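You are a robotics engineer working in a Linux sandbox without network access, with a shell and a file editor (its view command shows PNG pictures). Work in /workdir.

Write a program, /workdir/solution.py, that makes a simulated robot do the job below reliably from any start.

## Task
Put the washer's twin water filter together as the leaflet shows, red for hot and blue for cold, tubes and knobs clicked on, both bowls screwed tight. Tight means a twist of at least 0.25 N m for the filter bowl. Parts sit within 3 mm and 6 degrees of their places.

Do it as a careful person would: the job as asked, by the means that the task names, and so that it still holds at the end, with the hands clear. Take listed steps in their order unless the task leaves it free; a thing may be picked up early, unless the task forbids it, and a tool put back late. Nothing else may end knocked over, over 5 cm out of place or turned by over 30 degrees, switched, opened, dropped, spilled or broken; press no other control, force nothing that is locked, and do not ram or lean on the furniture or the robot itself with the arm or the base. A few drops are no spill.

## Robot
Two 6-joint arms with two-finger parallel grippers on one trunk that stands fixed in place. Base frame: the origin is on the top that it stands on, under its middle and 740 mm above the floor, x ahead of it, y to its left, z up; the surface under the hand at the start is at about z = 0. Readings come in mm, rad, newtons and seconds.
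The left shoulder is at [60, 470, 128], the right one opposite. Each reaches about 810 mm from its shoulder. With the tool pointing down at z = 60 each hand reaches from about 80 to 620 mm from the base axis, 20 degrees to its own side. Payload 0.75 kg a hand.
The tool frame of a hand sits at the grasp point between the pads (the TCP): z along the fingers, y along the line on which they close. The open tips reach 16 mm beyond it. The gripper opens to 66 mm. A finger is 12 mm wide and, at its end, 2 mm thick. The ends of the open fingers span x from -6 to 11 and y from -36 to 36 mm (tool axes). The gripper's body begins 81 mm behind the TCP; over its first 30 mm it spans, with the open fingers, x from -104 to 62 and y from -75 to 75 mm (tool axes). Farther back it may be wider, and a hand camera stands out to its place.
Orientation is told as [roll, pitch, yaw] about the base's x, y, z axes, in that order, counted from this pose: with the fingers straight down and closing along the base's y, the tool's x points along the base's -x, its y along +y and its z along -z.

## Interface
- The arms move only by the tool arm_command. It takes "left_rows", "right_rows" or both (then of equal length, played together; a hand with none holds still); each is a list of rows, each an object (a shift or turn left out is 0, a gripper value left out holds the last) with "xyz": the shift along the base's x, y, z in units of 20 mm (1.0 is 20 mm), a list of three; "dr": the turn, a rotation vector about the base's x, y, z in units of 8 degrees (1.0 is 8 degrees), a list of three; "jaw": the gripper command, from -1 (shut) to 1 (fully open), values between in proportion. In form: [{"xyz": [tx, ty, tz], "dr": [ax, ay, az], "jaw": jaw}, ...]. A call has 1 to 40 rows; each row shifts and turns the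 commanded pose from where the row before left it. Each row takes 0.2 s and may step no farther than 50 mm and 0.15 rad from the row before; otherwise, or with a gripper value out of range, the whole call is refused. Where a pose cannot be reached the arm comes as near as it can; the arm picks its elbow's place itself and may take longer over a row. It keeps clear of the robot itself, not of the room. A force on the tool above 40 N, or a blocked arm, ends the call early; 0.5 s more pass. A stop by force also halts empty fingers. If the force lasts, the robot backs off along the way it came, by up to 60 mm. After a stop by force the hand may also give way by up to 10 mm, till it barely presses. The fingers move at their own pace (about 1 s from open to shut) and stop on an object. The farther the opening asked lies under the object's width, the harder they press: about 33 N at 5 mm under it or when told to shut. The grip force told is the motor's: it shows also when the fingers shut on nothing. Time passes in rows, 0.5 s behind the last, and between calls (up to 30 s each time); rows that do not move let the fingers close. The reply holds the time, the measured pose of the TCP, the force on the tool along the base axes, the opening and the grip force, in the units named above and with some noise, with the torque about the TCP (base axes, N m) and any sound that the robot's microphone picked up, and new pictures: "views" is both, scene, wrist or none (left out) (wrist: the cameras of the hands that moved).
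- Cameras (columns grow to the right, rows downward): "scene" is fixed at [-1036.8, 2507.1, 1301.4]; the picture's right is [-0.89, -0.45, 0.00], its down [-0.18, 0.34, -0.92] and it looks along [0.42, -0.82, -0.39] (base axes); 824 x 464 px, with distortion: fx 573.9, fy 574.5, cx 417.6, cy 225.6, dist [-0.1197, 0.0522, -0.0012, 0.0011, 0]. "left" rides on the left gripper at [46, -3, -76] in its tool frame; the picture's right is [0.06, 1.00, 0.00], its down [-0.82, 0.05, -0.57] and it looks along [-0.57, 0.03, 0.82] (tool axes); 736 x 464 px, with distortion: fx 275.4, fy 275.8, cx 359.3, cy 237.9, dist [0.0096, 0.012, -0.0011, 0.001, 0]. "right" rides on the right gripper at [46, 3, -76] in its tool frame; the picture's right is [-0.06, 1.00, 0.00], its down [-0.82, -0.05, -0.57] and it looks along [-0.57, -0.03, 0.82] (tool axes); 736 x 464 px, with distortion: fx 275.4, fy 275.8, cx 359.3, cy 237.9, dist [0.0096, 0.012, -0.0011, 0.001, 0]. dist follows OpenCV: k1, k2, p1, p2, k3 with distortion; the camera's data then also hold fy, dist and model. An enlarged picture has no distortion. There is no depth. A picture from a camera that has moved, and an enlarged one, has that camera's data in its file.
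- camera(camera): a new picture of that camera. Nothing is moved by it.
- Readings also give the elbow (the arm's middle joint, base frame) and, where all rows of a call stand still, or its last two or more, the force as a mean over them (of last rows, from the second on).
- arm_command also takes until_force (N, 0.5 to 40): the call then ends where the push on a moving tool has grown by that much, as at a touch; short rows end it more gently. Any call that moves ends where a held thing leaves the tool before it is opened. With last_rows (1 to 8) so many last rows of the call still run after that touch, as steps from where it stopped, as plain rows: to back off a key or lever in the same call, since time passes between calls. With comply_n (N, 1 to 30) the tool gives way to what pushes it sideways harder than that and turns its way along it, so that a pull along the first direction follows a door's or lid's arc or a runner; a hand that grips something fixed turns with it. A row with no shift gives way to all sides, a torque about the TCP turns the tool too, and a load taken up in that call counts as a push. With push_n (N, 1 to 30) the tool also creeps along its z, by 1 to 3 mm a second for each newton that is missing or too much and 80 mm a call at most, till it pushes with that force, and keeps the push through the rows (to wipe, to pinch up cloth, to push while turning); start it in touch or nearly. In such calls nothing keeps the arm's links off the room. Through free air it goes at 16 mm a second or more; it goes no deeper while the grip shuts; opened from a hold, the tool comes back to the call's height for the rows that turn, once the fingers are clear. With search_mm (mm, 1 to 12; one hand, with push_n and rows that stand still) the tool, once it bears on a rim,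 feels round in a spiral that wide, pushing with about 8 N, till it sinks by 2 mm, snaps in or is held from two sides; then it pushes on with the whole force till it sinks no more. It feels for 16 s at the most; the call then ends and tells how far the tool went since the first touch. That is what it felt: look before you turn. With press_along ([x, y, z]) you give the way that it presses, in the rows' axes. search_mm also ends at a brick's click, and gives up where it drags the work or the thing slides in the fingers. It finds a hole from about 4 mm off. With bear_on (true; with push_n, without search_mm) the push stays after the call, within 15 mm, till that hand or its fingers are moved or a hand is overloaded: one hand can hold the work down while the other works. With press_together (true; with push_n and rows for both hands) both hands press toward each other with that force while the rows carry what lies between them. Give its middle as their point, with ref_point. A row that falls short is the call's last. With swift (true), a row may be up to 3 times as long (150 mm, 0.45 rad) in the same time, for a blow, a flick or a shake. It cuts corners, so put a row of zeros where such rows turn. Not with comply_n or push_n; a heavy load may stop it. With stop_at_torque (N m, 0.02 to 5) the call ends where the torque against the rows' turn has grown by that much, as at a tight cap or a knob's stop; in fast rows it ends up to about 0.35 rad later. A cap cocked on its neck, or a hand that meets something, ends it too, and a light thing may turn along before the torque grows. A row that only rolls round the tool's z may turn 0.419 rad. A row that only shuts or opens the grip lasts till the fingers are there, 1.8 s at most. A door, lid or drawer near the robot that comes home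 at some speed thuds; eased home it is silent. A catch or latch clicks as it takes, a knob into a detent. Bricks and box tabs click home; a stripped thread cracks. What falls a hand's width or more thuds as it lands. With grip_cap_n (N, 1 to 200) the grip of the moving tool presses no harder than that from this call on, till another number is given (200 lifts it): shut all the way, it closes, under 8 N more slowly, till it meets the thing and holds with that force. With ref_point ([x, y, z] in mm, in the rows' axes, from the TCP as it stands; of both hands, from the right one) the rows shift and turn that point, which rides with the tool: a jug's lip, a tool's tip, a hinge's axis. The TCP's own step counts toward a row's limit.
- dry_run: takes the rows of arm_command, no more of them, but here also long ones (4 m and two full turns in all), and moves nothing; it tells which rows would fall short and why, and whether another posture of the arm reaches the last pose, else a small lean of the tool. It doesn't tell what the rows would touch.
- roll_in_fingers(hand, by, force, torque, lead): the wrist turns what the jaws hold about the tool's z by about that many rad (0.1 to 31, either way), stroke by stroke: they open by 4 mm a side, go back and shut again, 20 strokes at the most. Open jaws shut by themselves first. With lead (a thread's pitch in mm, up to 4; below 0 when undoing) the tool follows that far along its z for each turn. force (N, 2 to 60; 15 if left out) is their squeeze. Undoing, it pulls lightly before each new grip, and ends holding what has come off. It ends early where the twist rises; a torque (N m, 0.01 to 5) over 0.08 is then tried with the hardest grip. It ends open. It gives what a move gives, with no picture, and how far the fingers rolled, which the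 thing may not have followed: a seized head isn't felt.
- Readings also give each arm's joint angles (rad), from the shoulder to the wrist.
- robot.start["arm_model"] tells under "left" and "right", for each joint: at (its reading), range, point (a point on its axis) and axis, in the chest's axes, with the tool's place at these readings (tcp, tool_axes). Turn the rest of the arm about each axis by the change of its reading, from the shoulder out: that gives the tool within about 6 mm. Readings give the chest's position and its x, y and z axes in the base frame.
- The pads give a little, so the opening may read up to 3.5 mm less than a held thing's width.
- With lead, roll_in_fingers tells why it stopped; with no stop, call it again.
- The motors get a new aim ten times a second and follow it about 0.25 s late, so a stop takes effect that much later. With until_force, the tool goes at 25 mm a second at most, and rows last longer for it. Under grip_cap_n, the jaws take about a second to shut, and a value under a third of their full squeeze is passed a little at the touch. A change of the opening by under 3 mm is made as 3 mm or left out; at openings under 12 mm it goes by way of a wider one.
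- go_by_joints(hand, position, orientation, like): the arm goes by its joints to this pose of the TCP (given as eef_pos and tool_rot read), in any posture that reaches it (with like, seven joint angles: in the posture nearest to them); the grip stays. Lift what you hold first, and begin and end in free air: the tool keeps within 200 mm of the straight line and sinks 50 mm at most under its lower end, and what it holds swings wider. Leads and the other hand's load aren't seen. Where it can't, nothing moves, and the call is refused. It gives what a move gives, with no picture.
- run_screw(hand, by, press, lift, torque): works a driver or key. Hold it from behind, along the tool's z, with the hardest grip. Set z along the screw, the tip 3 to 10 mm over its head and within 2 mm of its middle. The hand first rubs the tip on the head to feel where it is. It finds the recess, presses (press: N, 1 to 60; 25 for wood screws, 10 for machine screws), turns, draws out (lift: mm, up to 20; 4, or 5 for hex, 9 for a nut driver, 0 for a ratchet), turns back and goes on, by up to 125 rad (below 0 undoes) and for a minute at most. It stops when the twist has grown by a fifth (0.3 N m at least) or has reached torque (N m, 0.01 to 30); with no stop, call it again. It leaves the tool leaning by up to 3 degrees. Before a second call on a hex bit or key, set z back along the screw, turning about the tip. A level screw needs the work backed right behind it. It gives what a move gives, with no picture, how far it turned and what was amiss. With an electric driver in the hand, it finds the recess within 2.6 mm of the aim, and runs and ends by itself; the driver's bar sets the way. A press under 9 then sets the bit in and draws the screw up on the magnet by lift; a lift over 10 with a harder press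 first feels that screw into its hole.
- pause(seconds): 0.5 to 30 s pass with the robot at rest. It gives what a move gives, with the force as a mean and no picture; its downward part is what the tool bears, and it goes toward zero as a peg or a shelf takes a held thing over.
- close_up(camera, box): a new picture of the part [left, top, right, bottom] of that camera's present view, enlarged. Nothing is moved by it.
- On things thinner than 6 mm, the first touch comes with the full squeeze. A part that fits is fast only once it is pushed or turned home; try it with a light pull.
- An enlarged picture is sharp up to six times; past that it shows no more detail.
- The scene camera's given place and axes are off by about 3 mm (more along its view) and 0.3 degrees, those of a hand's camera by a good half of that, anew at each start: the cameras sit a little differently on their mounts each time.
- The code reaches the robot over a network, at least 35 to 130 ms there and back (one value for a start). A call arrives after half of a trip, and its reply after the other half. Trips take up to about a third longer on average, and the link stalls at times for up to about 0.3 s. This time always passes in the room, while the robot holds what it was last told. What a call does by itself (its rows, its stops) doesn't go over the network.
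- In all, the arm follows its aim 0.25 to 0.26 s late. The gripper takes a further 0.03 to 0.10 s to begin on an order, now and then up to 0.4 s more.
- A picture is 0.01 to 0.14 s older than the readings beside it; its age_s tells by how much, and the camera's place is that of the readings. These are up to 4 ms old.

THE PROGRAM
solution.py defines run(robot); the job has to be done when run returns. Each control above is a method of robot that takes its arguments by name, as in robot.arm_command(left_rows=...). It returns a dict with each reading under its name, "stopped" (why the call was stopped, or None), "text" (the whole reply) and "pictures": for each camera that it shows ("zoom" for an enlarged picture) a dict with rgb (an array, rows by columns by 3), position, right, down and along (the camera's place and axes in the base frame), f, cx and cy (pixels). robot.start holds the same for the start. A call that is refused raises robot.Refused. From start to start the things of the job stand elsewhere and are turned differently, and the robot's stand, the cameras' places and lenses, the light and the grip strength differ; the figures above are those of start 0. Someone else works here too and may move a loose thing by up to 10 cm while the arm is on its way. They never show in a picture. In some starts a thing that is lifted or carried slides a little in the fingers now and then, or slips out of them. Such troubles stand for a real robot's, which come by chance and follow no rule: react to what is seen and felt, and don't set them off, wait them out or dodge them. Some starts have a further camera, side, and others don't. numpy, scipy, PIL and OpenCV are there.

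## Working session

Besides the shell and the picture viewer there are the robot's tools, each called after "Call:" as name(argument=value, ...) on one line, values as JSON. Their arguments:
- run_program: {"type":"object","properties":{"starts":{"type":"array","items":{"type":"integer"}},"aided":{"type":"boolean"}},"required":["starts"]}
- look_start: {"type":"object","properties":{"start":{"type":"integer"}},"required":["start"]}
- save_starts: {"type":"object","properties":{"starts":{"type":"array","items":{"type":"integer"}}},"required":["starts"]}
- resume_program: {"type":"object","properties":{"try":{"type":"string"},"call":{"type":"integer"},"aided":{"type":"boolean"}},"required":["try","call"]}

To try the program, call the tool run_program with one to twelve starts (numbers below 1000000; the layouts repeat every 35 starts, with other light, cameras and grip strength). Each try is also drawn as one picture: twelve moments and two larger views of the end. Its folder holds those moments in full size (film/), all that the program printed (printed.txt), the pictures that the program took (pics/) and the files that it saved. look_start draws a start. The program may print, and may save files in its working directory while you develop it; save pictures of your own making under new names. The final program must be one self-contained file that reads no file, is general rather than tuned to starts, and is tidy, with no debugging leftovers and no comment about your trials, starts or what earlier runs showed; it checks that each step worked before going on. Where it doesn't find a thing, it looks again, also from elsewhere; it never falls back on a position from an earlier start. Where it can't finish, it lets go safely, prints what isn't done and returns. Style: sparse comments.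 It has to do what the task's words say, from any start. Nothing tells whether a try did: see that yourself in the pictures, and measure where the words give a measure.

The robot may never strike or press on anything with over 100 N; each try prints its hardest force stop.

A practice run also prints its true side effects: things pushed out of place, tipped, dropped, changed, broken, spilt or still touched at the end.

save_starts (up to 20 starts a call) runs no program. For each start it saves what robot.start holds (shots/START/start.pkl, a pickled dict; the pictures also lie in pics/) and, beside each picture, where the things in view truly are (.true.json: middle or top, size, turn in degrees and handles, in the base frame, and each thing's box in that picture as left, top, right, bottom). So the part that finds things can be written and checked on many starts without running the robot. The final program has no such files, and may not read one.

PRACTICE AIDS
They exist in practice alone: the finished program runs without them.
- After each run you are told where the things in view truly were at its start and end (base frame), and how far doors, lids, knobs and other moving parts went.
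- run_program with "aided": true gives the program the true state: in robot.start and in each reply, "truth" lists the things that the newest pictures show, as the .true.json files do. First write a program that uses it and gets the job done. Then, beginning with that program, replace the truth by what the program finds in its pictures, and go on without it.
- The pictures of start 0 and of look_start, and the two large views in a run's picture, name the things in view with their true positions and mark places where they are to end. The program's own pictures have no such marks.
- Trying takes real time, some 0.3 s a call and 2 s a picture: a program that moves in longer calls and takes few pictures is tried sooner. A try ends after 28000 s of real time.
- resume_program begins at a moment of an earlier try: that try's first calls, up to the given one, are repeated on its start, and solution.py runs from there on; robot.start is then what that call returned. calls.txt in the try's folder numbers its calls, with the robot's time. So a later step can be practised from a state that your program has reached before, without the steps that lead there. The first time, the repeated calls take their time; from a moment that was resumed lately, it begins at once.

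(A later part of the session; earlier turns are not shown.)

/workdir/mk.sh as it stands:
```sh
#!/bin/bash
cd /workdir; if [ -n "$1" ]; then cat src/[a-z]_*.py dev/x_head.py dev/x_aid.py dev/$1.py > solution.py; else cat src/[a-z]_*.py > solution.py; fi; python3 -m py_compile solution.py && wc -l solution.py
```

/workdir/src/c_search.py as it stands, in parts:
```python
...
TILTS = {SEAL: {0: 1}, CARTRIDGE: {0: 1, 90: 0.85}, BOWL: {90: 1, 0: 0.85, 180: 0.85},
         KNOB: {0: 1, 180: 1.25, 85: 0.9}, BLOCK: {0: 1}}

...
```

```bash
cd /workdir && cat src/k_job.py
```

```text
class Handling:
    """Taking parts up, carrying them and setting them down."""

    def __init__(self, robot):
        self.bench = Bench(robot)
        self.planner, self.focus = Planner(self.bench), np.zeros(3)

    def open_for(self, hand, thing, grip):
        """Opens the hand fully if there is room for that round a thing, else just enough."""
        for opening, least in ((66, 3), (thing.kind.gape, -1)):
            if self.bench.space(hand, thing, opening).along(approach(thing.pose @ grip), 0.08) > least:
                return abs(hand.opening - opening) < 3 or hand.jaws(opening)
        raise Trouble(f"no room round the {thing}")

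    def reach_for(self, hand, thing, grip):
        """Brings the open hand to just short of a thing, measuring it on the way."""
        bench = self.bench
        bench.park(bench.other(hand))
        self.open_for(hand, thing, grip)
        bench.travel(hand, backed(thing.pose @ grip, 75))
        view, _ = bench.look(hand)
        bench.update([view], [])
        if thing not in bench.loose or not bench.sight(view, thing):
            raise Trouble(f"the {thing} is not where it was")
        self.open_for(hand, thing, grip)
        for _ in range(3):
            hand.slide(backed(thing.pose @ grip, 30), 12)
            if not bench.sight(bench.look(hand)[0], thing):
                raise Trouble(f"the {thing} is not where it was")
            if norm((inv(thing.pose @ grip) @ hand.pose)[:2, 3]) < 3:
                break

    def pick(self, hand, thing, grip):
        self.focus = thing.centre
        self.reach_for(hand, thing, grip)
        if thing.kind is SEAL and hand.opening > 30:
            hand.jaws(26)
        hand.slide(backed(thing.pose @ grip, 10), 10)
        hand.slide(thing.pose @ grip, 5)
        hand.ease(thing.pose @ grip, PINCH, 0.9 if thing.kind is SEAL else 1.8, 4)
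        hand.jaws(0, grip_cap_n=thing.kind.squeeze)
        lift = 45 if thing.centre[2] < 60 else thing.kind.entry + 25 - thing.pose[2, 3]
        self.bench.take_away(thing)
        thing.pose, hand.load = inv(grip), thing
        self.check_grip(hand)
        hand.rise(lift)

    def check_grip(self, hand):
        if not hand.holds():
            raise Trouble(f"the {self.let_go(hand, hand.load.kind.gape)} is not in the fingers")

    @staticmethod
    def let_go(hand, opening=None):
        thing, hand.load = hand.load, None
        thing.pose = hand.pose @ thing.pose
        hand.jaws(opening or (30 if thing.kind is SEAL else 66), grip_cap_n=200)
        return thing

    def set_down(self, hand, place):
        bench, thing = self.bench, hand.load
        self.focus = place[:3, 3]
        bench.travel(hand, shifted(place @ inv(thing.pose), 45 * Z))
        known = hand.sight_load(hand.shoot())
        hand.slide(shifted(place @ inv(thing.pose), (8 if known else 30) * Z), 10)
        hand.press(3, 8 if known else 16)
        bench.loose.append(self.let_go(hand))
        hand.slide(backed(hand.pose, 30), 10)
        hand.jaws(66)
        stands = bench.sight(bench.look(hand)[0], thing)
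        hand.slide(backed(hand.pose, 45))
        if not stands:
            raise Trouble(f"the {thing} has not stayed where it was put")

    def over(self, hand, seat, height):
        """The tool's pose that puts the held part's foot at that height over its seat."""
        return self.bench.manifold @ shifted(seat, Z * (height - seat[2, 3])) @ inv(hand.load.pose)

    def foot(self, hand, seat):
        """Looks where the held part's foot is: its shift from the seat's axis and its height."""
        before = apply(self.bench.manifold, seat[:3, 3])
        view, seen = self.bench.look(hand)
        if not hand.sight_load(view.shot, True):
            raise Trouble(f"the {hand.load} has slipped")
        self.focus = apply(self.bench.manifold, seat[:3, 3])
        if not seen or norm(self.focus - before) > 20:
            raise Trouble("the manifold is not where it was")
        return (hand.pose @ hand.load.pose)[:3, 3] - flat(self.focus)

    def steer(self, hand, seat, height, within, tries=8):
        hand.ease(self.over(hand, seat, height), hand.load.pose[:3, 3], within, tries)

    def line_up(self, hand, seat, height, within):
        for _ in range(4):
            self.steer(hand, seat, height, 0.7 * within)
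            if norm((self.foot(hand, seat) - height * Z) * [1, 1, 0.5]) < within:
                break

    def bring(self, hand, seat):
        """Carries the held part to just over its seat, with a look from higher up on the way."""
        entry = hand.load.kind.entry
        home = unit(flat(hand.arm.shoulder - self.over(hand, seat, entry)[:3, 3]))
        for stops in (grid((0, 20, 40), (max(150, entry + 32), entry + 32)), grid((0, 5, 10), [entry + 10])):
            poses = [shifted(self.over(hand, seat, height), nearer * home) for nearer, height in stops]
            self.bench.travel(hand, next((T for T in poses if hand.arm.solve(T, -0.05) is not None), poses[-1]))
            self.foot(hand, seat)

    def lower(self, hand, seat, below):
        """Lets the held part down till its foot is below that height, feeling round where it catches."""
        for force, options in ((4, {}), (8, {"search_mm": 2.5}), (8, {"search_mm": 4})):
            hand.press(force, 8, **options)
            if (height := self.foot(hand, seat)[2]) < below:
                return height
        raise Trouble(f"the {hand.load} does not go down")


class Placing(Handling):
    """Putting each kind of part on the manifold."""

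    def put_seal(self, hand, seat):
        """Hooks the ring's far side over the neck, draws it back against it and lets the near side down."""
        far = unit(flat(seat[:3, 2]))
        for pull in (2, 3.5, 1):
            self.line_up(hand, shifted(seat, 3.5 * far), 70, 1.4)
            self.steer(hand, shifted(seat, 3.5 * far), 62, 1, 5)
            self.bench.look(hand)
            self.steer(hand, shifted(seat, -pull * far), 62, 0.8, 5)
            self.steer(hand, shifted(seat, -pull * far), 58, 0.8, 2)
            self.steer(hand, shifted(seat, -pull * far), 53.5, 1, 3)
            self.bench.look(hand)
            if (hand.pose @ hand.load.pose)[2, 3] < 55.3:
                return
            hand.rise(18)
        raise Trouble("the seal does not go down")

    def put_clicking(self, hand, seat):
        kind = hand.load.kind
        self.line_up(hand, seat, kind.entry + 2.5, 1.2)
        hand.slide(self.over(hand, seat, kind.entry - 4.5), 2)
        self.lower(hand, seat, kind.seat + 6)
        for force in (15, 24):
            if not hand.clicked:
                hand.press(force, 8)

    def put_cartridge(self, hand, seat):
        """Threads it on the tube and, where it is a tight fit in the neck, twists it down."""
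        self.line_up(hand, seat, 128, 1.2)
        hand.slide(self.over(hand, seat, 120), 2)
        if self.lower(hand, seat, 115) > 66:
            hand.slide(self.over(hand, seat, 64), 5)
        hand.press(4, 10)
        for twist in np.copysign(0.6, -hand.q[5]) * np.array([1, -1] * 3):
            down = (hand.pose @ hand.load.pose)[2, 3] < CARTRIDGE.seat + 3
            hand.roll(twist, 0.06, push_n=5)
            if down:
                break

    def put_bowl(self, hand, seat):
        self.line_up(hand, seat, 113, 2)
        self.line_up(hand, seat, 67, 0.9)
        hand.press(4, 10)
        hand.roll(self.sweep(hand, None)[1] - hand.q[5], 0.25, stop_at_torque=0.25, push_n=3)

    def sweep(self, hand, without):
        """The widest range of the last joint, round its present angle, that the open hand has room for."""
        space, q = self.bench.space(hand, without), hand.q
        ends = []
        for way in (-1, 1):
            end = q[5]
            while way * end < 2.6 and space.gap(np.r_[q[:5], end + way * 0.3], True) > 6:
                end += way * 0.1
            ends.append(end)
        return ends

    def place(self, hand, seat, step):
        """Leaves the held part on its seat. Gives the hand's upright attitude there, in the manifold's frame."""
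        kind, hand.clicked = hand.load.kind, False
        self.bring(hand, seat)
        put = {SEAL: self.put_seal, CARTRIDGE: self.put_cartridge, BOWL: self.put_bowl}.get(kind, self.put_clicking)
        try:
            put(hand, seat)
        except Trouble:
            if not (hand.clicked and kind in (TUBE, KNOB)):
                raise
        upright = turn_onto(self.let_go(hand).axis, Z)
        self.bench.fitted.append(step)
        return self.bench.manifold[:3, :3].T @ upright @ hand.pose[:3, :3]


def ring_rests():
    """How a ring may sit on a neck, from its seat: home, on the rim, or askew with any side down."""
    askew = [frame(rot(Z * a)) @ frame(rot(Y * tilt * DEG), (shift, 0, z)) for a in np.arange(12) * 30 * DEG
             for shift, z, tilt in ((9, 16, 35), (2, 14, 27), (0.5, 13, 20), (0, 11, 12), (0, 7, 12), (2, 17, 9))]
    return [frame(p=z * Z) for z in (0, 0, 0, 4, 8, 12, 16, 20.5)] + askew


class Finish:
    """Checks a part that a hand has left on its seat, and works it home with the empty hand."""

    def __init__(self, job, hand, attitude, step):
        self.job, self.bench, self.hand, self.attitude, self.step = job, job.bench, hand, attitude, step
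        self.kind, self.axis = step[0], flat(seat_of(*step)[:3, 3])
        self.top = max(self.kind.seat + self.kind.length, NECK_TOP + 12)

    def tips_at(self, height, aside=(0, 0, 0)):
        """The tool's pose with the fingertips at that height over the seat."""
        tips = TIPS * [self.kind is not BOWL, 1, 1]
        return self.bench.manifold @ frame(self.attitude, self.axis + aside + height * Z) @ frame(p=-tips)

    def keep_roll(self):
        R = self.hand.pose[:3, :3]
        self.attitude = self.bench.manifold[:3, :3].T @ turn_onto(R[:, 2], -Z) @ R

    def hover(self):
        """Brings the open hand over the part."""
        hand, goal = self.hand, self.tips_at(self.top + 30)
        if norm((goal - hand.pose)[:2, 3]) > 70 or norm(rotvec(goal[:3, :3].T @ hand.pose[:3, :3])) > 0.5:
            self.bench.park(self.bench.other(hand))
            self.bench.travel(hand, goal)
            self.bench.look(hand)
        hand.rise(goal[2, 3] - hand.pose[2, 3])
        hand.jaws(66)
        hand.slide(self.tips_at(self.top + 30), 12)

    def centre(self, height, within, aside=(0, 0, 0)):
        for _ in range(4):
            self.hand.ease(self.tips_at(height, aside), TIPS, 0.7 * within)
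            self.bench.look(self.hand)
            if norm((apply(self.tips_at(height, aside), TIPS) - apply(self.hand.pose, TIPS)) * [1, 1, 0.5]) < within:
                break

    def inspect(self):
        """The part as seen on its seat, and how far it stands over its place; None where it is not there."""
        bench, kind = self.bench, self.kind
        self.hover()
        aslant = [self.tips_at(self.top + 30, far * self.attitude[:, 0]) for far in (50, 35, 20)]
        for T in [self.tips_at(92)] if kind is TUBE else [T for T in aslant if bench.space(self.hand).along([T]) > 8][:1]:
            self.hand.slide(T, 12)
        view, _ = bench.look(self.hand)
        seat = bench.manifold @ seat_of(*self.step)
        thing, tilt = Thing(*part_for(*self.step), seat), 3 if kind is SEAL else 2
        rests = ring_rests() if kind is SEAL else [frame(p=z * Z) for z in ((0,) if kind is TUBE else (0, 5, 10, 15))]
        prior, solids = thing.leeway(thing.centre, 1.5, 1.5, 2, tilt, tilt, 1), bench.hiding(view, self.step)
        fit = view.shot.lock(thing.outline, [inv(view.camera) @ seat @ rest for rest in rests], prior, solids,
                             tries=20000 if kind is SEAL else 6000)
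        thing.move(view.camera @ fit.pose)
        bench.fit = fit
        there = fit.support > 0.33 and (kind is not SEAL or rubber_share(view.shot, fit.pose, solids) > 0.4)
        return (thing, thing.centre[2] - kind.seat - kind.length / 2) if there else (None, np.inf)

    def push_home(self, thing, hard):
        """Pushes on the part's top with the fingertips."""
        hand, top = self.hand, max(thing.pose[2, 3] + self.kind.length, 69)
        self.hover()
        hand.jaws({SEAL: 52, CARTRIDGE: 26}.get(self.kind, 0))
        self.centre(top + 14, 3)
        self.centre(top + 5, 1.1)
        if self.kind is SEAL:
            self.rub_down(22 if hard else 12)
        elif hard:
            with contextlib.suppress(Trouble):
                hand.slide(self.tips_at(top - 30), 2, until_force=38)
        else:
            hand.press(20 if self.kind is CARTRIDGE else 30, 12)

    def rub_down(self, force):
        """Works a ring down its neck. Fingertips that slide round on it free it from the thread."""
        hand = self.hand
        for height in (69, 64, 59):
            hand.ease(self.tips_at(height), TIPS, 0.9, 3)
        hand.press(force, 12)
        for twist in (0.3, -0.6, 0.6, -0.6, 0.3):
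            if apply(hand.pose, TIPS)[2] > SEAL.seat + SEAL.length + 2:
                hand.roll(twist, 0.06, push_n=6)
        hand.jaws(66)

    def face(self, ring):
        """Turns the hand so that one finger is over the ring's high side. Gives the foot of the wall there."""
        hand, pose = self.hand, inv(self.bench.manifold) @ ring.pose
        side = -flat(pose[:3, 2]) if pose[2, 2] < 0.997 else self.attitude[:, 1]
        turn = np.arctan(np.cross(self.attitude[:, 1], side)[2] / (self.attitude[:, 1] @ side + 1e-9))
        turn += np.pi * np.sign(hand.q[5] - turn) * (abs(hand.q[5] - turn) > 2.6)
        hand.roll(-turn, 0.4)
        self.keep_roll()
        return pose[:3, 3] + SEAL_WALL * unit(side - (side @ pose[:3, 2]) * pose[:3, 2]) - self.axis

    def take_up(self, thing):
        """Lifts the part off its seat for a new try."""
        hand, kind = self.hand, self.kind
        self.hover()
        if kind is SEAL:
            tips = self.face(thing) + 5 * Z
            hand.jaws(22)
        else:
            tips = (thing.pose[2, 3] + kind.grip + PINCH[2] - TIPS[2]) * Z
        self.centre(tips[2] + 10, 1.5, flat(tips))
        hand.ease(self.tips_at(tips[2], flat(tips)), TIPS, 0.9, 5)
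        hand.jaws(0, grip_cap_n=kind.squeeze)
        thing.pose, hand.load = inv(hand.pose) @ thing.pose, thing
        if kind is SEAL:
            thing.pose = frame(DOWN, TIPS + [0, np.copysign(SEAL_WALL, thing.pose[1, 3]), 5])
        self.job.check_grip(hand)
        self.bench.fitted.remove(self.step)
        hand.rise(kind.entry + 45 - kind.seat)

    def tighten(self):
        """Turns on in small steps; True once the bowl holds against them."""
        self.hand.jaws(0, grip_cap_n=200)
        for _ in range(12):
            self.hand.roll(0.05, 0.06)
            if self.hand.torque[2] > 0.48:
                return True
        return False

    def grip_bowl(self, angle):
        """Turns the open hand till its last joint is at that angle, and grips the bowl; False if none is there."""
        self.hand.roll(angle - self.hand.q[5], 0.4)
        self.keep_roll()
        self.centre(118, 1.6)
        self.hand.jaws(0, grip_cap_n=22)
        return self.hand.opening > 48

    def screw(self):
        """Turns the bowl stroke by stroke. Gives how far, and whether it came tight."""
        hand, turned, tight = self.hand, 0.0, False
        if norm((self.tips_at(110) - hand.pose)[:3, 3]) > 25:
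            self.hover()
            hand.slide(self.tips_at(118), 8)
        low, high = self.job.sweep(hand, self.step)
        while not tight and turned < 45 and self.grip_bowl(low):
            stopped = hand.roll(high - hand.q[5], 0.25, stop_at_torque=0.25)["stopped"]
            turned += max(hand.q[5] - low, 1)
            tight = bool(stopped or hand.torque[2] > 0.25) and self.tighten()
            hand.jaws(66, grip_cap_n=200)
            self.keep_roll()
        return turned, tight

    def unscrew(self, by):
        hand = self.hand
        hand.slide(self.tips_at(118), 8)
        low, high = self.job.sweep(hand, self.step)
        for _ in range(int(by / max(high - low, 0.5)) + 1):
            self.grip_bowl(high)
            hand.roll(low - hand.q[5], 0.25)
            hand.jaws(66, grip_cap_n=200)
            self.keep_roll()

    def check(self):
        """True once the part is home. One that cannot be brought home is taken up again."""
        kind, hand = self.kind, self.hand
        turned, fast = self.screw() if kind is BOWL else (0, True)
        for tries in range(4):
            thing, high = self.inspect()
            if kind is BOWL:
                home = fast and (high < 3 if thing else turned > 15)
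            else:
                home = hand.clicked if kind in (TUBE, KNOB) else high < (1.5 if tries < 2 else 3)
            if home:
                self.hover()
                return True
            if not thing:
                self.bench.fitted.remove(self.step)
                raise Trouble(f"the {kind.name} has left its seat")
            rides = kind is SEAL and self.face(thing)[2] > NECK_TOP + (-1.5 if tries else 1)
            if rides or kind is BOWL or (tries == 3 and kind is not SEAL):
                break
            self.push_home(thing, tries > 0)
        else:
            return False
        if kind is BOWL:
            self.unscrew(turned + 6 if fast else 0)
        self.take_up(thing)
        return False


class Job(Placing):
    def __init__(self, robot):
        super().__init__(robot)
        self.finish = None

    def prepare(self):
        bench = self.bench
        for hand in bench.hands:
            bench.park(hand)
        for hand in bench.hands:
            for T in bench.lookouts(hand, VIEWS):
                bench.travel(hand, T)
                if hand.measure_mount():
                    break
            bench.park(hand)
        bench.survey(VIEWS)
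        if bench.missing([]):
            bench.survey(MORE_VIEWS)

    def find(self, kind, colour):
        """The loose things that could serve for a step, the handiest first."""
        bench = self.bench
        for _ in itertools.chain([None], bench.searches(self.focus)):
            if bench.found_manifold and part_for(kind, colour) not in bench.missing(bench.held):
                break
        things = [thing for thing in bench.loose if (thing.kind, thing.colour) == part_for(kind, colour)]
        if not things:
            raise Lost(f"no {kind.name} to be found")
        here, there = (apply(bench.manifold, s * SIDES[colour] * HEAD * X) for s in (1, -1))
        return sorted(things, key=lambda thing: norm(thing.centre - here) - norm(thing.centre - there))

    def take_over(self, thing, colour):
        """Leaves a part that is on its seat to the hand that can work on it best."""
        plan = self.planner.ideal(thing, colour)
        if not plan.hand:
            raise Trouble(f"no way to the seat of the {thing}")
        self.finish = Finish(self, plan.hand, turn_onto(plan.place[:3, 2], Z) @ (plan.place @ plan.grip)[:3, :3],
                             (thing.kind, colour))

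    def fetch(self, kind, colour):
        """Takes up a part for a step, unless one has fallen onto the seat."""
        bench, things = self.bench, self.find(kind, colour)
        pose = inv(bench.manifold @ seat_of(kind, colour)) @ things[0].pose
        if norm(pose[:2, 3]) < 7 and pose[2, 2] > (0.8 if kind is SEAL else 0.96):
            self.take_over(things[0], colour)
            bench.take_away(things[0])
            bench.fitted.append((kind, colour))
            return
        plan = next(filter(None, (self.planner.fetch(thing, colour) for thing in things)), None)
        if plan is None:
            raise Trouble(f"no {kind.name} within reach")
        self.pick(plan.hand, plan.thing, plan.grip)

    def attempt(self, kind, colour):
        """Brings a part one move further; True once it is fitted."""
        bench = self.bench
        if (kind, colour) not in bench.fitted and not bench.holder:
            self.fetch(kind, colour)
        if hand := bench.holder:
            plan = self.planner.carry(hand, colour, hand.sight_load(hand.shoot()))
            if not plan.final:
                self.set_down(hand, plan.place)
                return False
            self.finish = Finish(self, hand, self.place(hand, plan.place, (kind, colour)), (kind, colour))
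            if self.finish.attitude[2, 2] > -0.85:
                hand.slide(backed(hand.pose, 60), 10)
                self.take_over(plan.thing, colour)
        return self.finish.check()

    def recover(self):
        """Gets the hands clear and looks at the place of the trouble."""
        for hand in self.bench.hands:
            hand.rest()
            if hand.load and not hand.holds():
                self.focus, hand.load = hand.pose[:3, 3], None
            if not hand.load and hand.opening > 33:
                hand.jaws(66, grip_cap_n=200)
            hand.rise(150 - (hand.pose @ hand.load.pose)[2, 3] if hand.load else min(70, 200 - hand.pose[2, 3]))
            if not hand.load:
                hand.jaws(66, grip_cap_n=200)
        self.bench.look_over(self.focus)

    def persist(self, action, tries):
        """Repeats an action till it gives True. Gives None then, else what stood in the way."""
        trouble = Trouble("it does not get there")
        for _ in range(tries):
            try:
                if action():
                    return None
            except Trouble as error:
                if isinstance(error, Lost) and isinstance(trouble, Lost):
                    break
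                trouble = error
                with contextlib.suppress(Trouble):
                    self.recover()
        return trouble

    def withdraw(self):
        if hand := self.bench.holder:
            self.set_down(hand, self.planner.carry(hand, "red", False).place)
        for hand in self.bench.hands:
            self.bench.park(hand)
        return True

    def work(self):
        with contextlib.suppress(Trouble):
            self.prepare()
        for k, step in enumerate(STEPS):
            if trouble := self.persist(functools.partial(self.attempt, *step), 10):
                print(f"Stopped: {trouble}. Not done:", ", ".join(f"{kind.name} ({side})" for kind, side in STEPS[k:]))
                break
        self.persist(self.withdraw, 3)


def run(robot):
    Job(robot).work()
```

```bash
cd /workdir && cat dev/x_head.py dev/x_aid.py dev/all.py dev/e17.py dev/e16.py
```

```text
import pickle,sys
np.set_printoptions(precision=2,suppress=True,linewidth=220)
class Log:
    def __init__(s,robot):
        s.r=robot; s.log=[]; s.start=robot.start; s.Refused=robot.Refused; s.truth={}; s.add('start',{},robot.start); s.last=robot.start
    def add(s,n,a,r):
        d={k:v for k,v in r.items() if k!='pictures'}
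        d['pictures']={c:{k:v for k,v in p.items() if k!='rgb'} for c,p in r.get('pictures',{}).items()}
        s.log.append((n,a,d))
    def save(s): pickle.dump(s.log,open('log.pkl','wb'))
    def __getattr__(s,n):
        def f(**a):
            r=getattr(s.r,n)(**a); s.add(n,a,r)
            if 'left_eef_pos' in r: s.last=r
            return r
        return f
def upright(p,yaw=0,pitch=0): return frame(rot(Z*yaw*DEG)@rot(Y*pitch*DEG)@DOWN,p)
KINDS={'seal':SEAL,'tube':TUBE,'cartridge':CARTRIDGE,'bowl':BOWL,'knob':KNOB,'block':BLOCK}
def true_thing(t):
    k=KINDS.get(t['name'].split()[-1]); c=t['name'].split()[0]
    if k is None: return None
    R=rot(Z*t['yaw']*DEG)@rot(X*t['tilt']*DEG)
    return Thing(k,c if c in PAINTS else None,frame(R,np.array(t['centre'])-R[:,2]*k.length/2-Z*(.5 if k in(SEAL,KNOB) else 0)))
def all_truth(start):
    T={}
    for f in sorted(__import__('glob').glob(f'/workdir/shots/{start%35}/pics/*.true.json')):
        for t in __import__('json').load(open(f))['things']: T[t['name'],tuple(t['centre'])]=t
    return list(T.values())
def aided_setup(b): pass
import builtins
TR=None
def P(*a):
    if TR: builtins.print(*a,file=TR,flush=True)
def no(h=None): return '#%d'%(len(RB.log)-1)
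def extra(r): return [l for l in r['text'].split('\n') if l and not l.startswith(('left','right','chest','clock','truth','stops so'))]
def say(h,tag,r=None):
    r=r or RB.last; n=h.name
    P(tag,no(),'t%.0f'%r['clock'],'F',r[n+'_force'],'Tz',r[n+'_wrist_torque'][2],'w',r[n+'_grip_width'],r[n+'_grasp_force'],extra(r) or '')
def truth_of(name,near):
    ts=[t for t in RB.last.get('truth') or [] if t['name'].endswith(name)]
    return min(ts,key=lambda t:norm(np.array(t['centre'])-near)) if ts else None
def tru(name,near):
    t=truth_of(name,near); return '' if t is None else 'T%s/%d'%(np.array(t['centre'],int),t['tilt'])
def rel(name,near):
    """true centre relative to the true manifold"""
    t=truth_of(name,near); m=truth_of('manifold',near)
    if t is None or m is None: return ''
    return 'R%s/%d'%(apply(inv(frame(rot(Z*m['yaw']*DEG),flat(m['centre']))),t['centre']).round(1),t['tilt'])
def trace(cls,name,after=None,before=None):
    f=getattr(cls,name); static=isinstance(cls.__dict__.get(name),staticmethod)
    def g(s,*a,**k):
        if before: before(s,*a)
        try: r=f(*a,**k) if static else f(s,*a,**k)
        except Trouble as e:
            if not getattr(e,'told',0): e.told=1; P('!!',name,no(),e); STAT.append('!'+str(e)[:70]+no())
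            raise
        if after: after(s,r,*a)
        return r
    setattr(cls,name,g)
STAT=[]; LASTLOOK=['']
def _insp(s,r):
    if r[1]>3: STAT.append('high%.0f'%min(r[1],99))
    k,c=s.step; near=apply(s.bench.manifold,seat_of(k,c)[:3,3]+Z*k.length/2); x=rel(k.name,near)
    P(' inspect',no(),k.name,'%.2f/%d'%(s.bench.fit.support,s.bench.fit.seen),'high %.1f'%r[1],x)
def _mark(t): return lambda s,*a:(P(' '+t,no()),STAT.append('+'+t))
def _hunt(w,r,views,kind,*a): P(' hunt',no(),kind.name,len(views),[('%.2f'%s,t.centre.round(),int(angle(t.axis,Z)/DEG),tru(kind.name,t.centre)) for s,t in r])
def _upd(w,r,views,held,*a):
    P(' update',no(),len(views),' '.join('%s%s:%.2f'%(l[0][0],l[2][:2],l[4]) for l in LOG if l[0] in('confirm','intube','extra') and l[4]==l[4]),'missing',[k.name for k,c in w.missing(held)]); LOG.clear()
def _roll(h,r,by,*a):
    if by>0: P('  roll',no(),'%.2f q6 %.2f Tz %.2f F'%(by,h.q[5],h.torque[2]),h.force,'z %.1f'%h.pose[2,3],(r['stopped'] or '')[:40],[l for l in extra(r) if 'heard' in l] or '')
def _take(h,r,*a):
    if 'heard' in r['text']: P('  SOUND',no(),[l for l in extra(r) if 'heard' in l])
def install_traces():
    trace(Bench,'sight',lambda b,r,v,th:th in b.loose and P(' sight',no(),th,'%.2f/%d'%(b.fit.support,b.fit.seen),th.centre,tru(th.kind.name,th.centre)))
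    trace(Hand,'sight_load',lambda h,r,shot,*a:None if a else P(' load',no(),'%.2f/%d'%(h.lfit.support,h.lfit.seen),h.load.centre,h.load.axis,'w',h.opening))
    trace(Handling,'foot',lambda s,r,h,seat:P('  foot',no(),r,'l %.2f m %.2f/%d chi %.0f'%(h.lfit.support,s.bench.mfit.support,s.bench.mfit.seen,h.calibration.chi),apply(inv(s.bench.manifold)@h.pose,h.load.centre).round(1),rel(h.load.kind.name,apply(h.pose,h.load.centre))))
    trace(Hand,'press',lambda h,r,*a:(say(h,'  press %s z%.1f'%(a[0],h.pose[2,3]),r),a[0]==8 and STAT.append('+search')))
    trace(Hand,'roll',_roll); trace(Hand,'take',_take); trace(Hand,'follow'); trace(Hand,'line'); trace(Bench,'travel')
    trace(World,'update',_upd); trace(World,'hunt',_hunt); trace(Finish,'inspect',_insp); trace(Finish,'check')
    for n in('take_up','push_home','unscrew'): trace(Finish,n,before=_mark(n))
    trace(Handling,'steer',lambda s,r,h,seat,*a:h.load.kind is SEAL and P('  steer',no(),a[0],((h.pose@h.load.pose)[:3,3]-flat(apply(s.bench.manifold,seat[:3,3]))).round(1),'F',h.force))
    trace(Job,'take_over',before=_mark('take_over')); trace(Job,'fetch'); trace(Handling,'let_go',lambda s,r,h,*a:r.kind is SEAL and (P('  letgo',no(),LASTLOOK[0]),s.bench.look(h),P('  after',LASTLOOK[0])))
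    trace(Bench,'look',lambda b,r,h:LASTLOOK.__setitem__(0,rel('seal',h.pose[:3,3])))
    trace(Handling,'lower'); trace(Planner,'carry'); trace(Hand,'command')
    trace(Handling,'pick',before=lambda s,h,th,g:P('PICK',no(),th,h.name,th.centre.round(),'tilt %.0f'%(angle(th.axis,Z)/DEG),'grip %.0f'%(angle(g[:3,2],-Z)/DEG)))
    trace(Handling,'set_down',before=lambda s,h,p:P('SET',no(),p[:3,3].round(),'%.1f'%p[2,2]))
    trace(Job,'attempt',before=lambda s,k,c:(P('==',k.name,c,no(),'t%.0f'%RB.last['clock']),checkpoint(s.bench),STAT.append(k.name[0])))
    trace(Job,'recover',before=lambda s:P('RECOVER',no()))
RESUME=None
def run(robot):
    global RB,TR
    rb=RB=Log(robot); TR=open('trace.txt','w'); install_traces()
    if RESUME:
        s0=pickle.load(open('/workdir/shots/1/start.pkl','rb')); rb.start=dict(robot.start); rb.start['pictures']=s0['pictures']
        L=pickle.load(open(RESUME.rsplit('/',1)[0]+'/log.pkl','rb'))[0][2]; rb.start.setdefault('arm_model',L['arm_model']); rb.start['chest position']=L['chest position']
    job=Job(rb); b=job.bench
    if RESUME: restore(b,RESUME)
    try: go(job)
    except Trouble as e: print('TROUBLE',e)
    except Exception: P(__import__('traceback').format_exc()); print(__import__('traceback').format_exc()[-400:])
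    finally:
        checkpoint(b); rb.save(); pickle.dump(REC,open('rec.pkl','wb')); print('fitted',len(b.fitted),'%dMB'%(__import__('resource').getrusage(0).ru_maxrss/1e3),' '.join(STAT))

REC=[]
def _wrap_shots():
    os_=Hand.shoot
    def shoot(h):
        s=os_(h); L=RB.log; s.rec=dict(hand=h.name,call=len(L)-1,k=sum(h.name in r['pictures'] for _,_,r in L[bool(RESUME):])-1,args=(h.tone*h.gain,h.mount,h.opening),angles=h.angles,camera=h.camera,tool=h.pose,manifold=h.calibration.manifold(),truth=RB.last.get('truth'),fits=[],load=None if h.load is None else (h.load.kind.name,h.load.colour,h.load.pose)); REC.append(s.rec); return s
    Hand.shoot=shoot
    for name in('lock','align'):
        def mk(f,name=name):
            def g(s,outline_of,pose,prior,*a,**k):
                top=not getattr(s,'busy',0); s.busy=1
                r=f(s,outline_of,pose,prior,*a,**k)
                if top:
                    s.busy=0; th=getattr(outline_of,'__self__',None)
                    if hasattr(s,'rec'): s.rec['fits'].append(dict(how=name,what=(th.kind.name,th.colour) if isinstance(th,Thing) else outline_of.__name__,start=pose[0] if name=='lock' else pose,prior=prior,pose=r.pose,support=r.support,seen=r.seen,solids=[tuple(x) for x in (a[0] if name=='lock' and a else a[1] if len(a)>1 else ())]))
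                return r
            return g
        setattr(Shot,name,mk(getattr(Shot,name)))
if '__file__' in globals() and __file__.endswith('solution.py'): _wrap_shots()

def checkpoint(b): open('ck%d.pkl'%(len(RB.log)-1),'wb').write(pickle.dumps(_plain(b)))
def _plain(b):
    th=lambda t:None if t is None else (t.kind.name,t.colour,t.pose,b.loose.index(t.block) if t.block else None)
    return dict(state=b.calibration.state,cover=b.calibration.cover,loose=[th(t) for t in b.loose],fitted=[(k.name,c) for k,c in b.fitted],leaflet=[tuple(x) for x in b.leaflet],
      hands=[dict(tone=h.tone,way=h.way,lead=h.lead,mount=h.mount,load=th(h.load)) for h in b.hands])
def restore(b,f):
    d=pickle.load(open(f,'rb')); th=lambda t:None if t is None else Thing(KINDS[t[0]],t[1],t[2])
    b.calibration.state,b.calibration.cover=d['state'],d['cover']; b.loose=[th(t) for t in d['loose']]; b.fitted=[(KINDS[k],c) for k,c in d['fitted']]; b.leaflet=[Box(*x) for x in d['leaflet']]; b.found_manifold=True
    for t,x in zip(b.loose,d['loose']):
        if x[3] is not None: t.block=b.loose[x[3]]
    for h,x in zip(b.hands,d['hands']): h.tone,h.way,h.lead,h.mount,h.load=x['tone'],x['way'],x['lead'],x['mount'],th(x['load'])
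def go(job): job.work()
CASES=[]
def go(job):
    b=job.bench; job.prepare(); rng=np.random.default_rng(int(__import__('os').getcwd().split('start')[-1]))
    for thing in sorted([t for t in b.loose if t.kind is not BLOCK],key=lambda t:[SEAL,TUBE,CARTRIDGE,BOWL,KNOB].index(t.kind)):
      for rep in range(3 if thing.kind in(SEAL,TUBE) else 1):
        try:
            col=thing.colour or ('red','blue')[rng.integers(2)]
            plan=job.planner.fetch(thing,col) if thing in b.loose else None
            if not plan: P('noplan',thing); break
            job.pick(plan.hand,thing,plan.grip); h=plan.hand
            seat=apply(b.manifold,seat_of(thing.kind,col)[:3,3]); c=apply(h.pose,thing.centre); d=flat(seat-c)
            d=d-unit(d)*min(rng.uniform(15,150),norm(d)); T=shifted(h.pose,d+Z*(rng.uniform(100,150)+thing.kind.length/2-c[2]))
            turns=[frame(rot(Z*a*DEG)@T[:3,:3],T[:3,3]) for a in(0,20,-20,40,-40,60,-60)]
            T=next((U for U in turns if h.arm.solve(U) is not None),None)
            if T is not None: b.travel(h,T)
            job.focus=apply(h.pose,thing.centre); h.load=None; h.jaws(66,grip_cap_n=200); h.rise(min(70,200-h.pose[2,3]))
            hand=min(b.hands,key=lambda x:norm(job.focus-x.arm.shoulder)); before=_plain(b)
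            views=[v for _,v in b.tour(hand,b.lookouts_over(hand,job.focus))]
            old=list(b.loose); b.update(views,[]); new=[t for t in b.loose if t not in old and t.kind is thing.kind]
            CASES.append(dict(kind=thing.kind.name,colour=thing.colour,focus=job.focus,state=before,calls=[v.shot.rec['call'] for v in views],robot=[[(type(x).__name__,tuple(x)) for x in v.robot] for v in views],cameras=[v.camera for v in views],M=b.manifold,emptied=[old.index(t) for t in b.emptied if t in old]))
            pickle.dump(CASES,open('cases.pkl','wb'))
            ts=[t for v in views for t in v.shot.rec['truth'] or [] if t['name'].endswith(thing.kind.name) and (thing.colour or '') in t['name'] and all(norm(o.centre-t['centre'])>15 for o in old if o.kind is thing.kind)]
            t=ts[0] if ts else None; CASES[-1]['true']=t
            ok=bool(new and t and norm(new[0].centre-t['centre'])<15)
            P('DROP',no(),thing,job.focus.round(),t and (t['centre'],t['tilt'],apply(inv(b.manifold),t['centre']).round()),[x.centre.round() for x in new]); STAT.append(thing.kind.name[:2]+('+' if ok else 'X' if new else '-')+('%d/%d'%(t['centre'][2],t['tilt']) if t else '?'))
            if not ok:
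                b.loose=[x for x in b.loose if x not in new]
                if t and len([x for x in b.loose if (x.kind,x.colour)==(thing.kind,thing.colour)])<(1 if thing.colour else 2): b.loose.append(true_thing(t))
                break
            thing=new[0]
        except Trouble as e:
            with contextlib.suppress(Trouble):
                if b.holder: b.holder.jaws(66,grip_cap_n=200); b.holder.load=None
                job.recover()
            break
    pickle.dump(CASES,open('cases.pkl','wb'))
RESUME='/workdir/runs/035_start161/ck147.pkl'
def go(job):
    b=job.bench; h=b.hands[0]; step=(SEAL,'blue')
    b.look(h); b.look(h)
    f=Finish(job,h,np.eye(3),step); f.keep_roll()
    def st(tag):
        b.look(h); t=truth_of('seal',h.pose[:3,3]); P(tag,no(),apply(inv(b.manifold)@h.pose,TIPS).round(1),'F',h.force,'Tz',h.torque[2],'w',h.opening,rel('seal',h.pose[:3,3]),t and t['yaw'])
    th,high=f.inspect(); f.face(th)
    f.hover(); h.jaws(52); f.centre(83,3); f.centre(74,1.1); st('over')
    for z in (69,64,59): h.ease(f.tips_at(z),TIPS,.9,3); st(z)
    h.press(6,8); st('F6')
    for a in (.3,-.6,.6,-.6): h.roll(a,.06,push_n=6); st('roll%.1f'%a)
    h.jaws(66); st('open'); f.inspect()
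```

```bash
cd /workdir && sed -i 's/KNOB: {0: 1, 180: 1.25, 85: 0.9}/KNOB: {0: 1, 180: 1.35, 85: 0.9}/' src/c_search.py && ./mk.sh all && free -m && nproc && du -sh runs && df -h /workdir | tail -1
```

```text
2195 solution.py
               total        used        free      shared  buff/cache   available
Mem:            3984         338        3567          13         316        3646
Swap:              0           0           0
2
4.5G	runs
/dev/vda        252G  6.2G   75G   8% /
```

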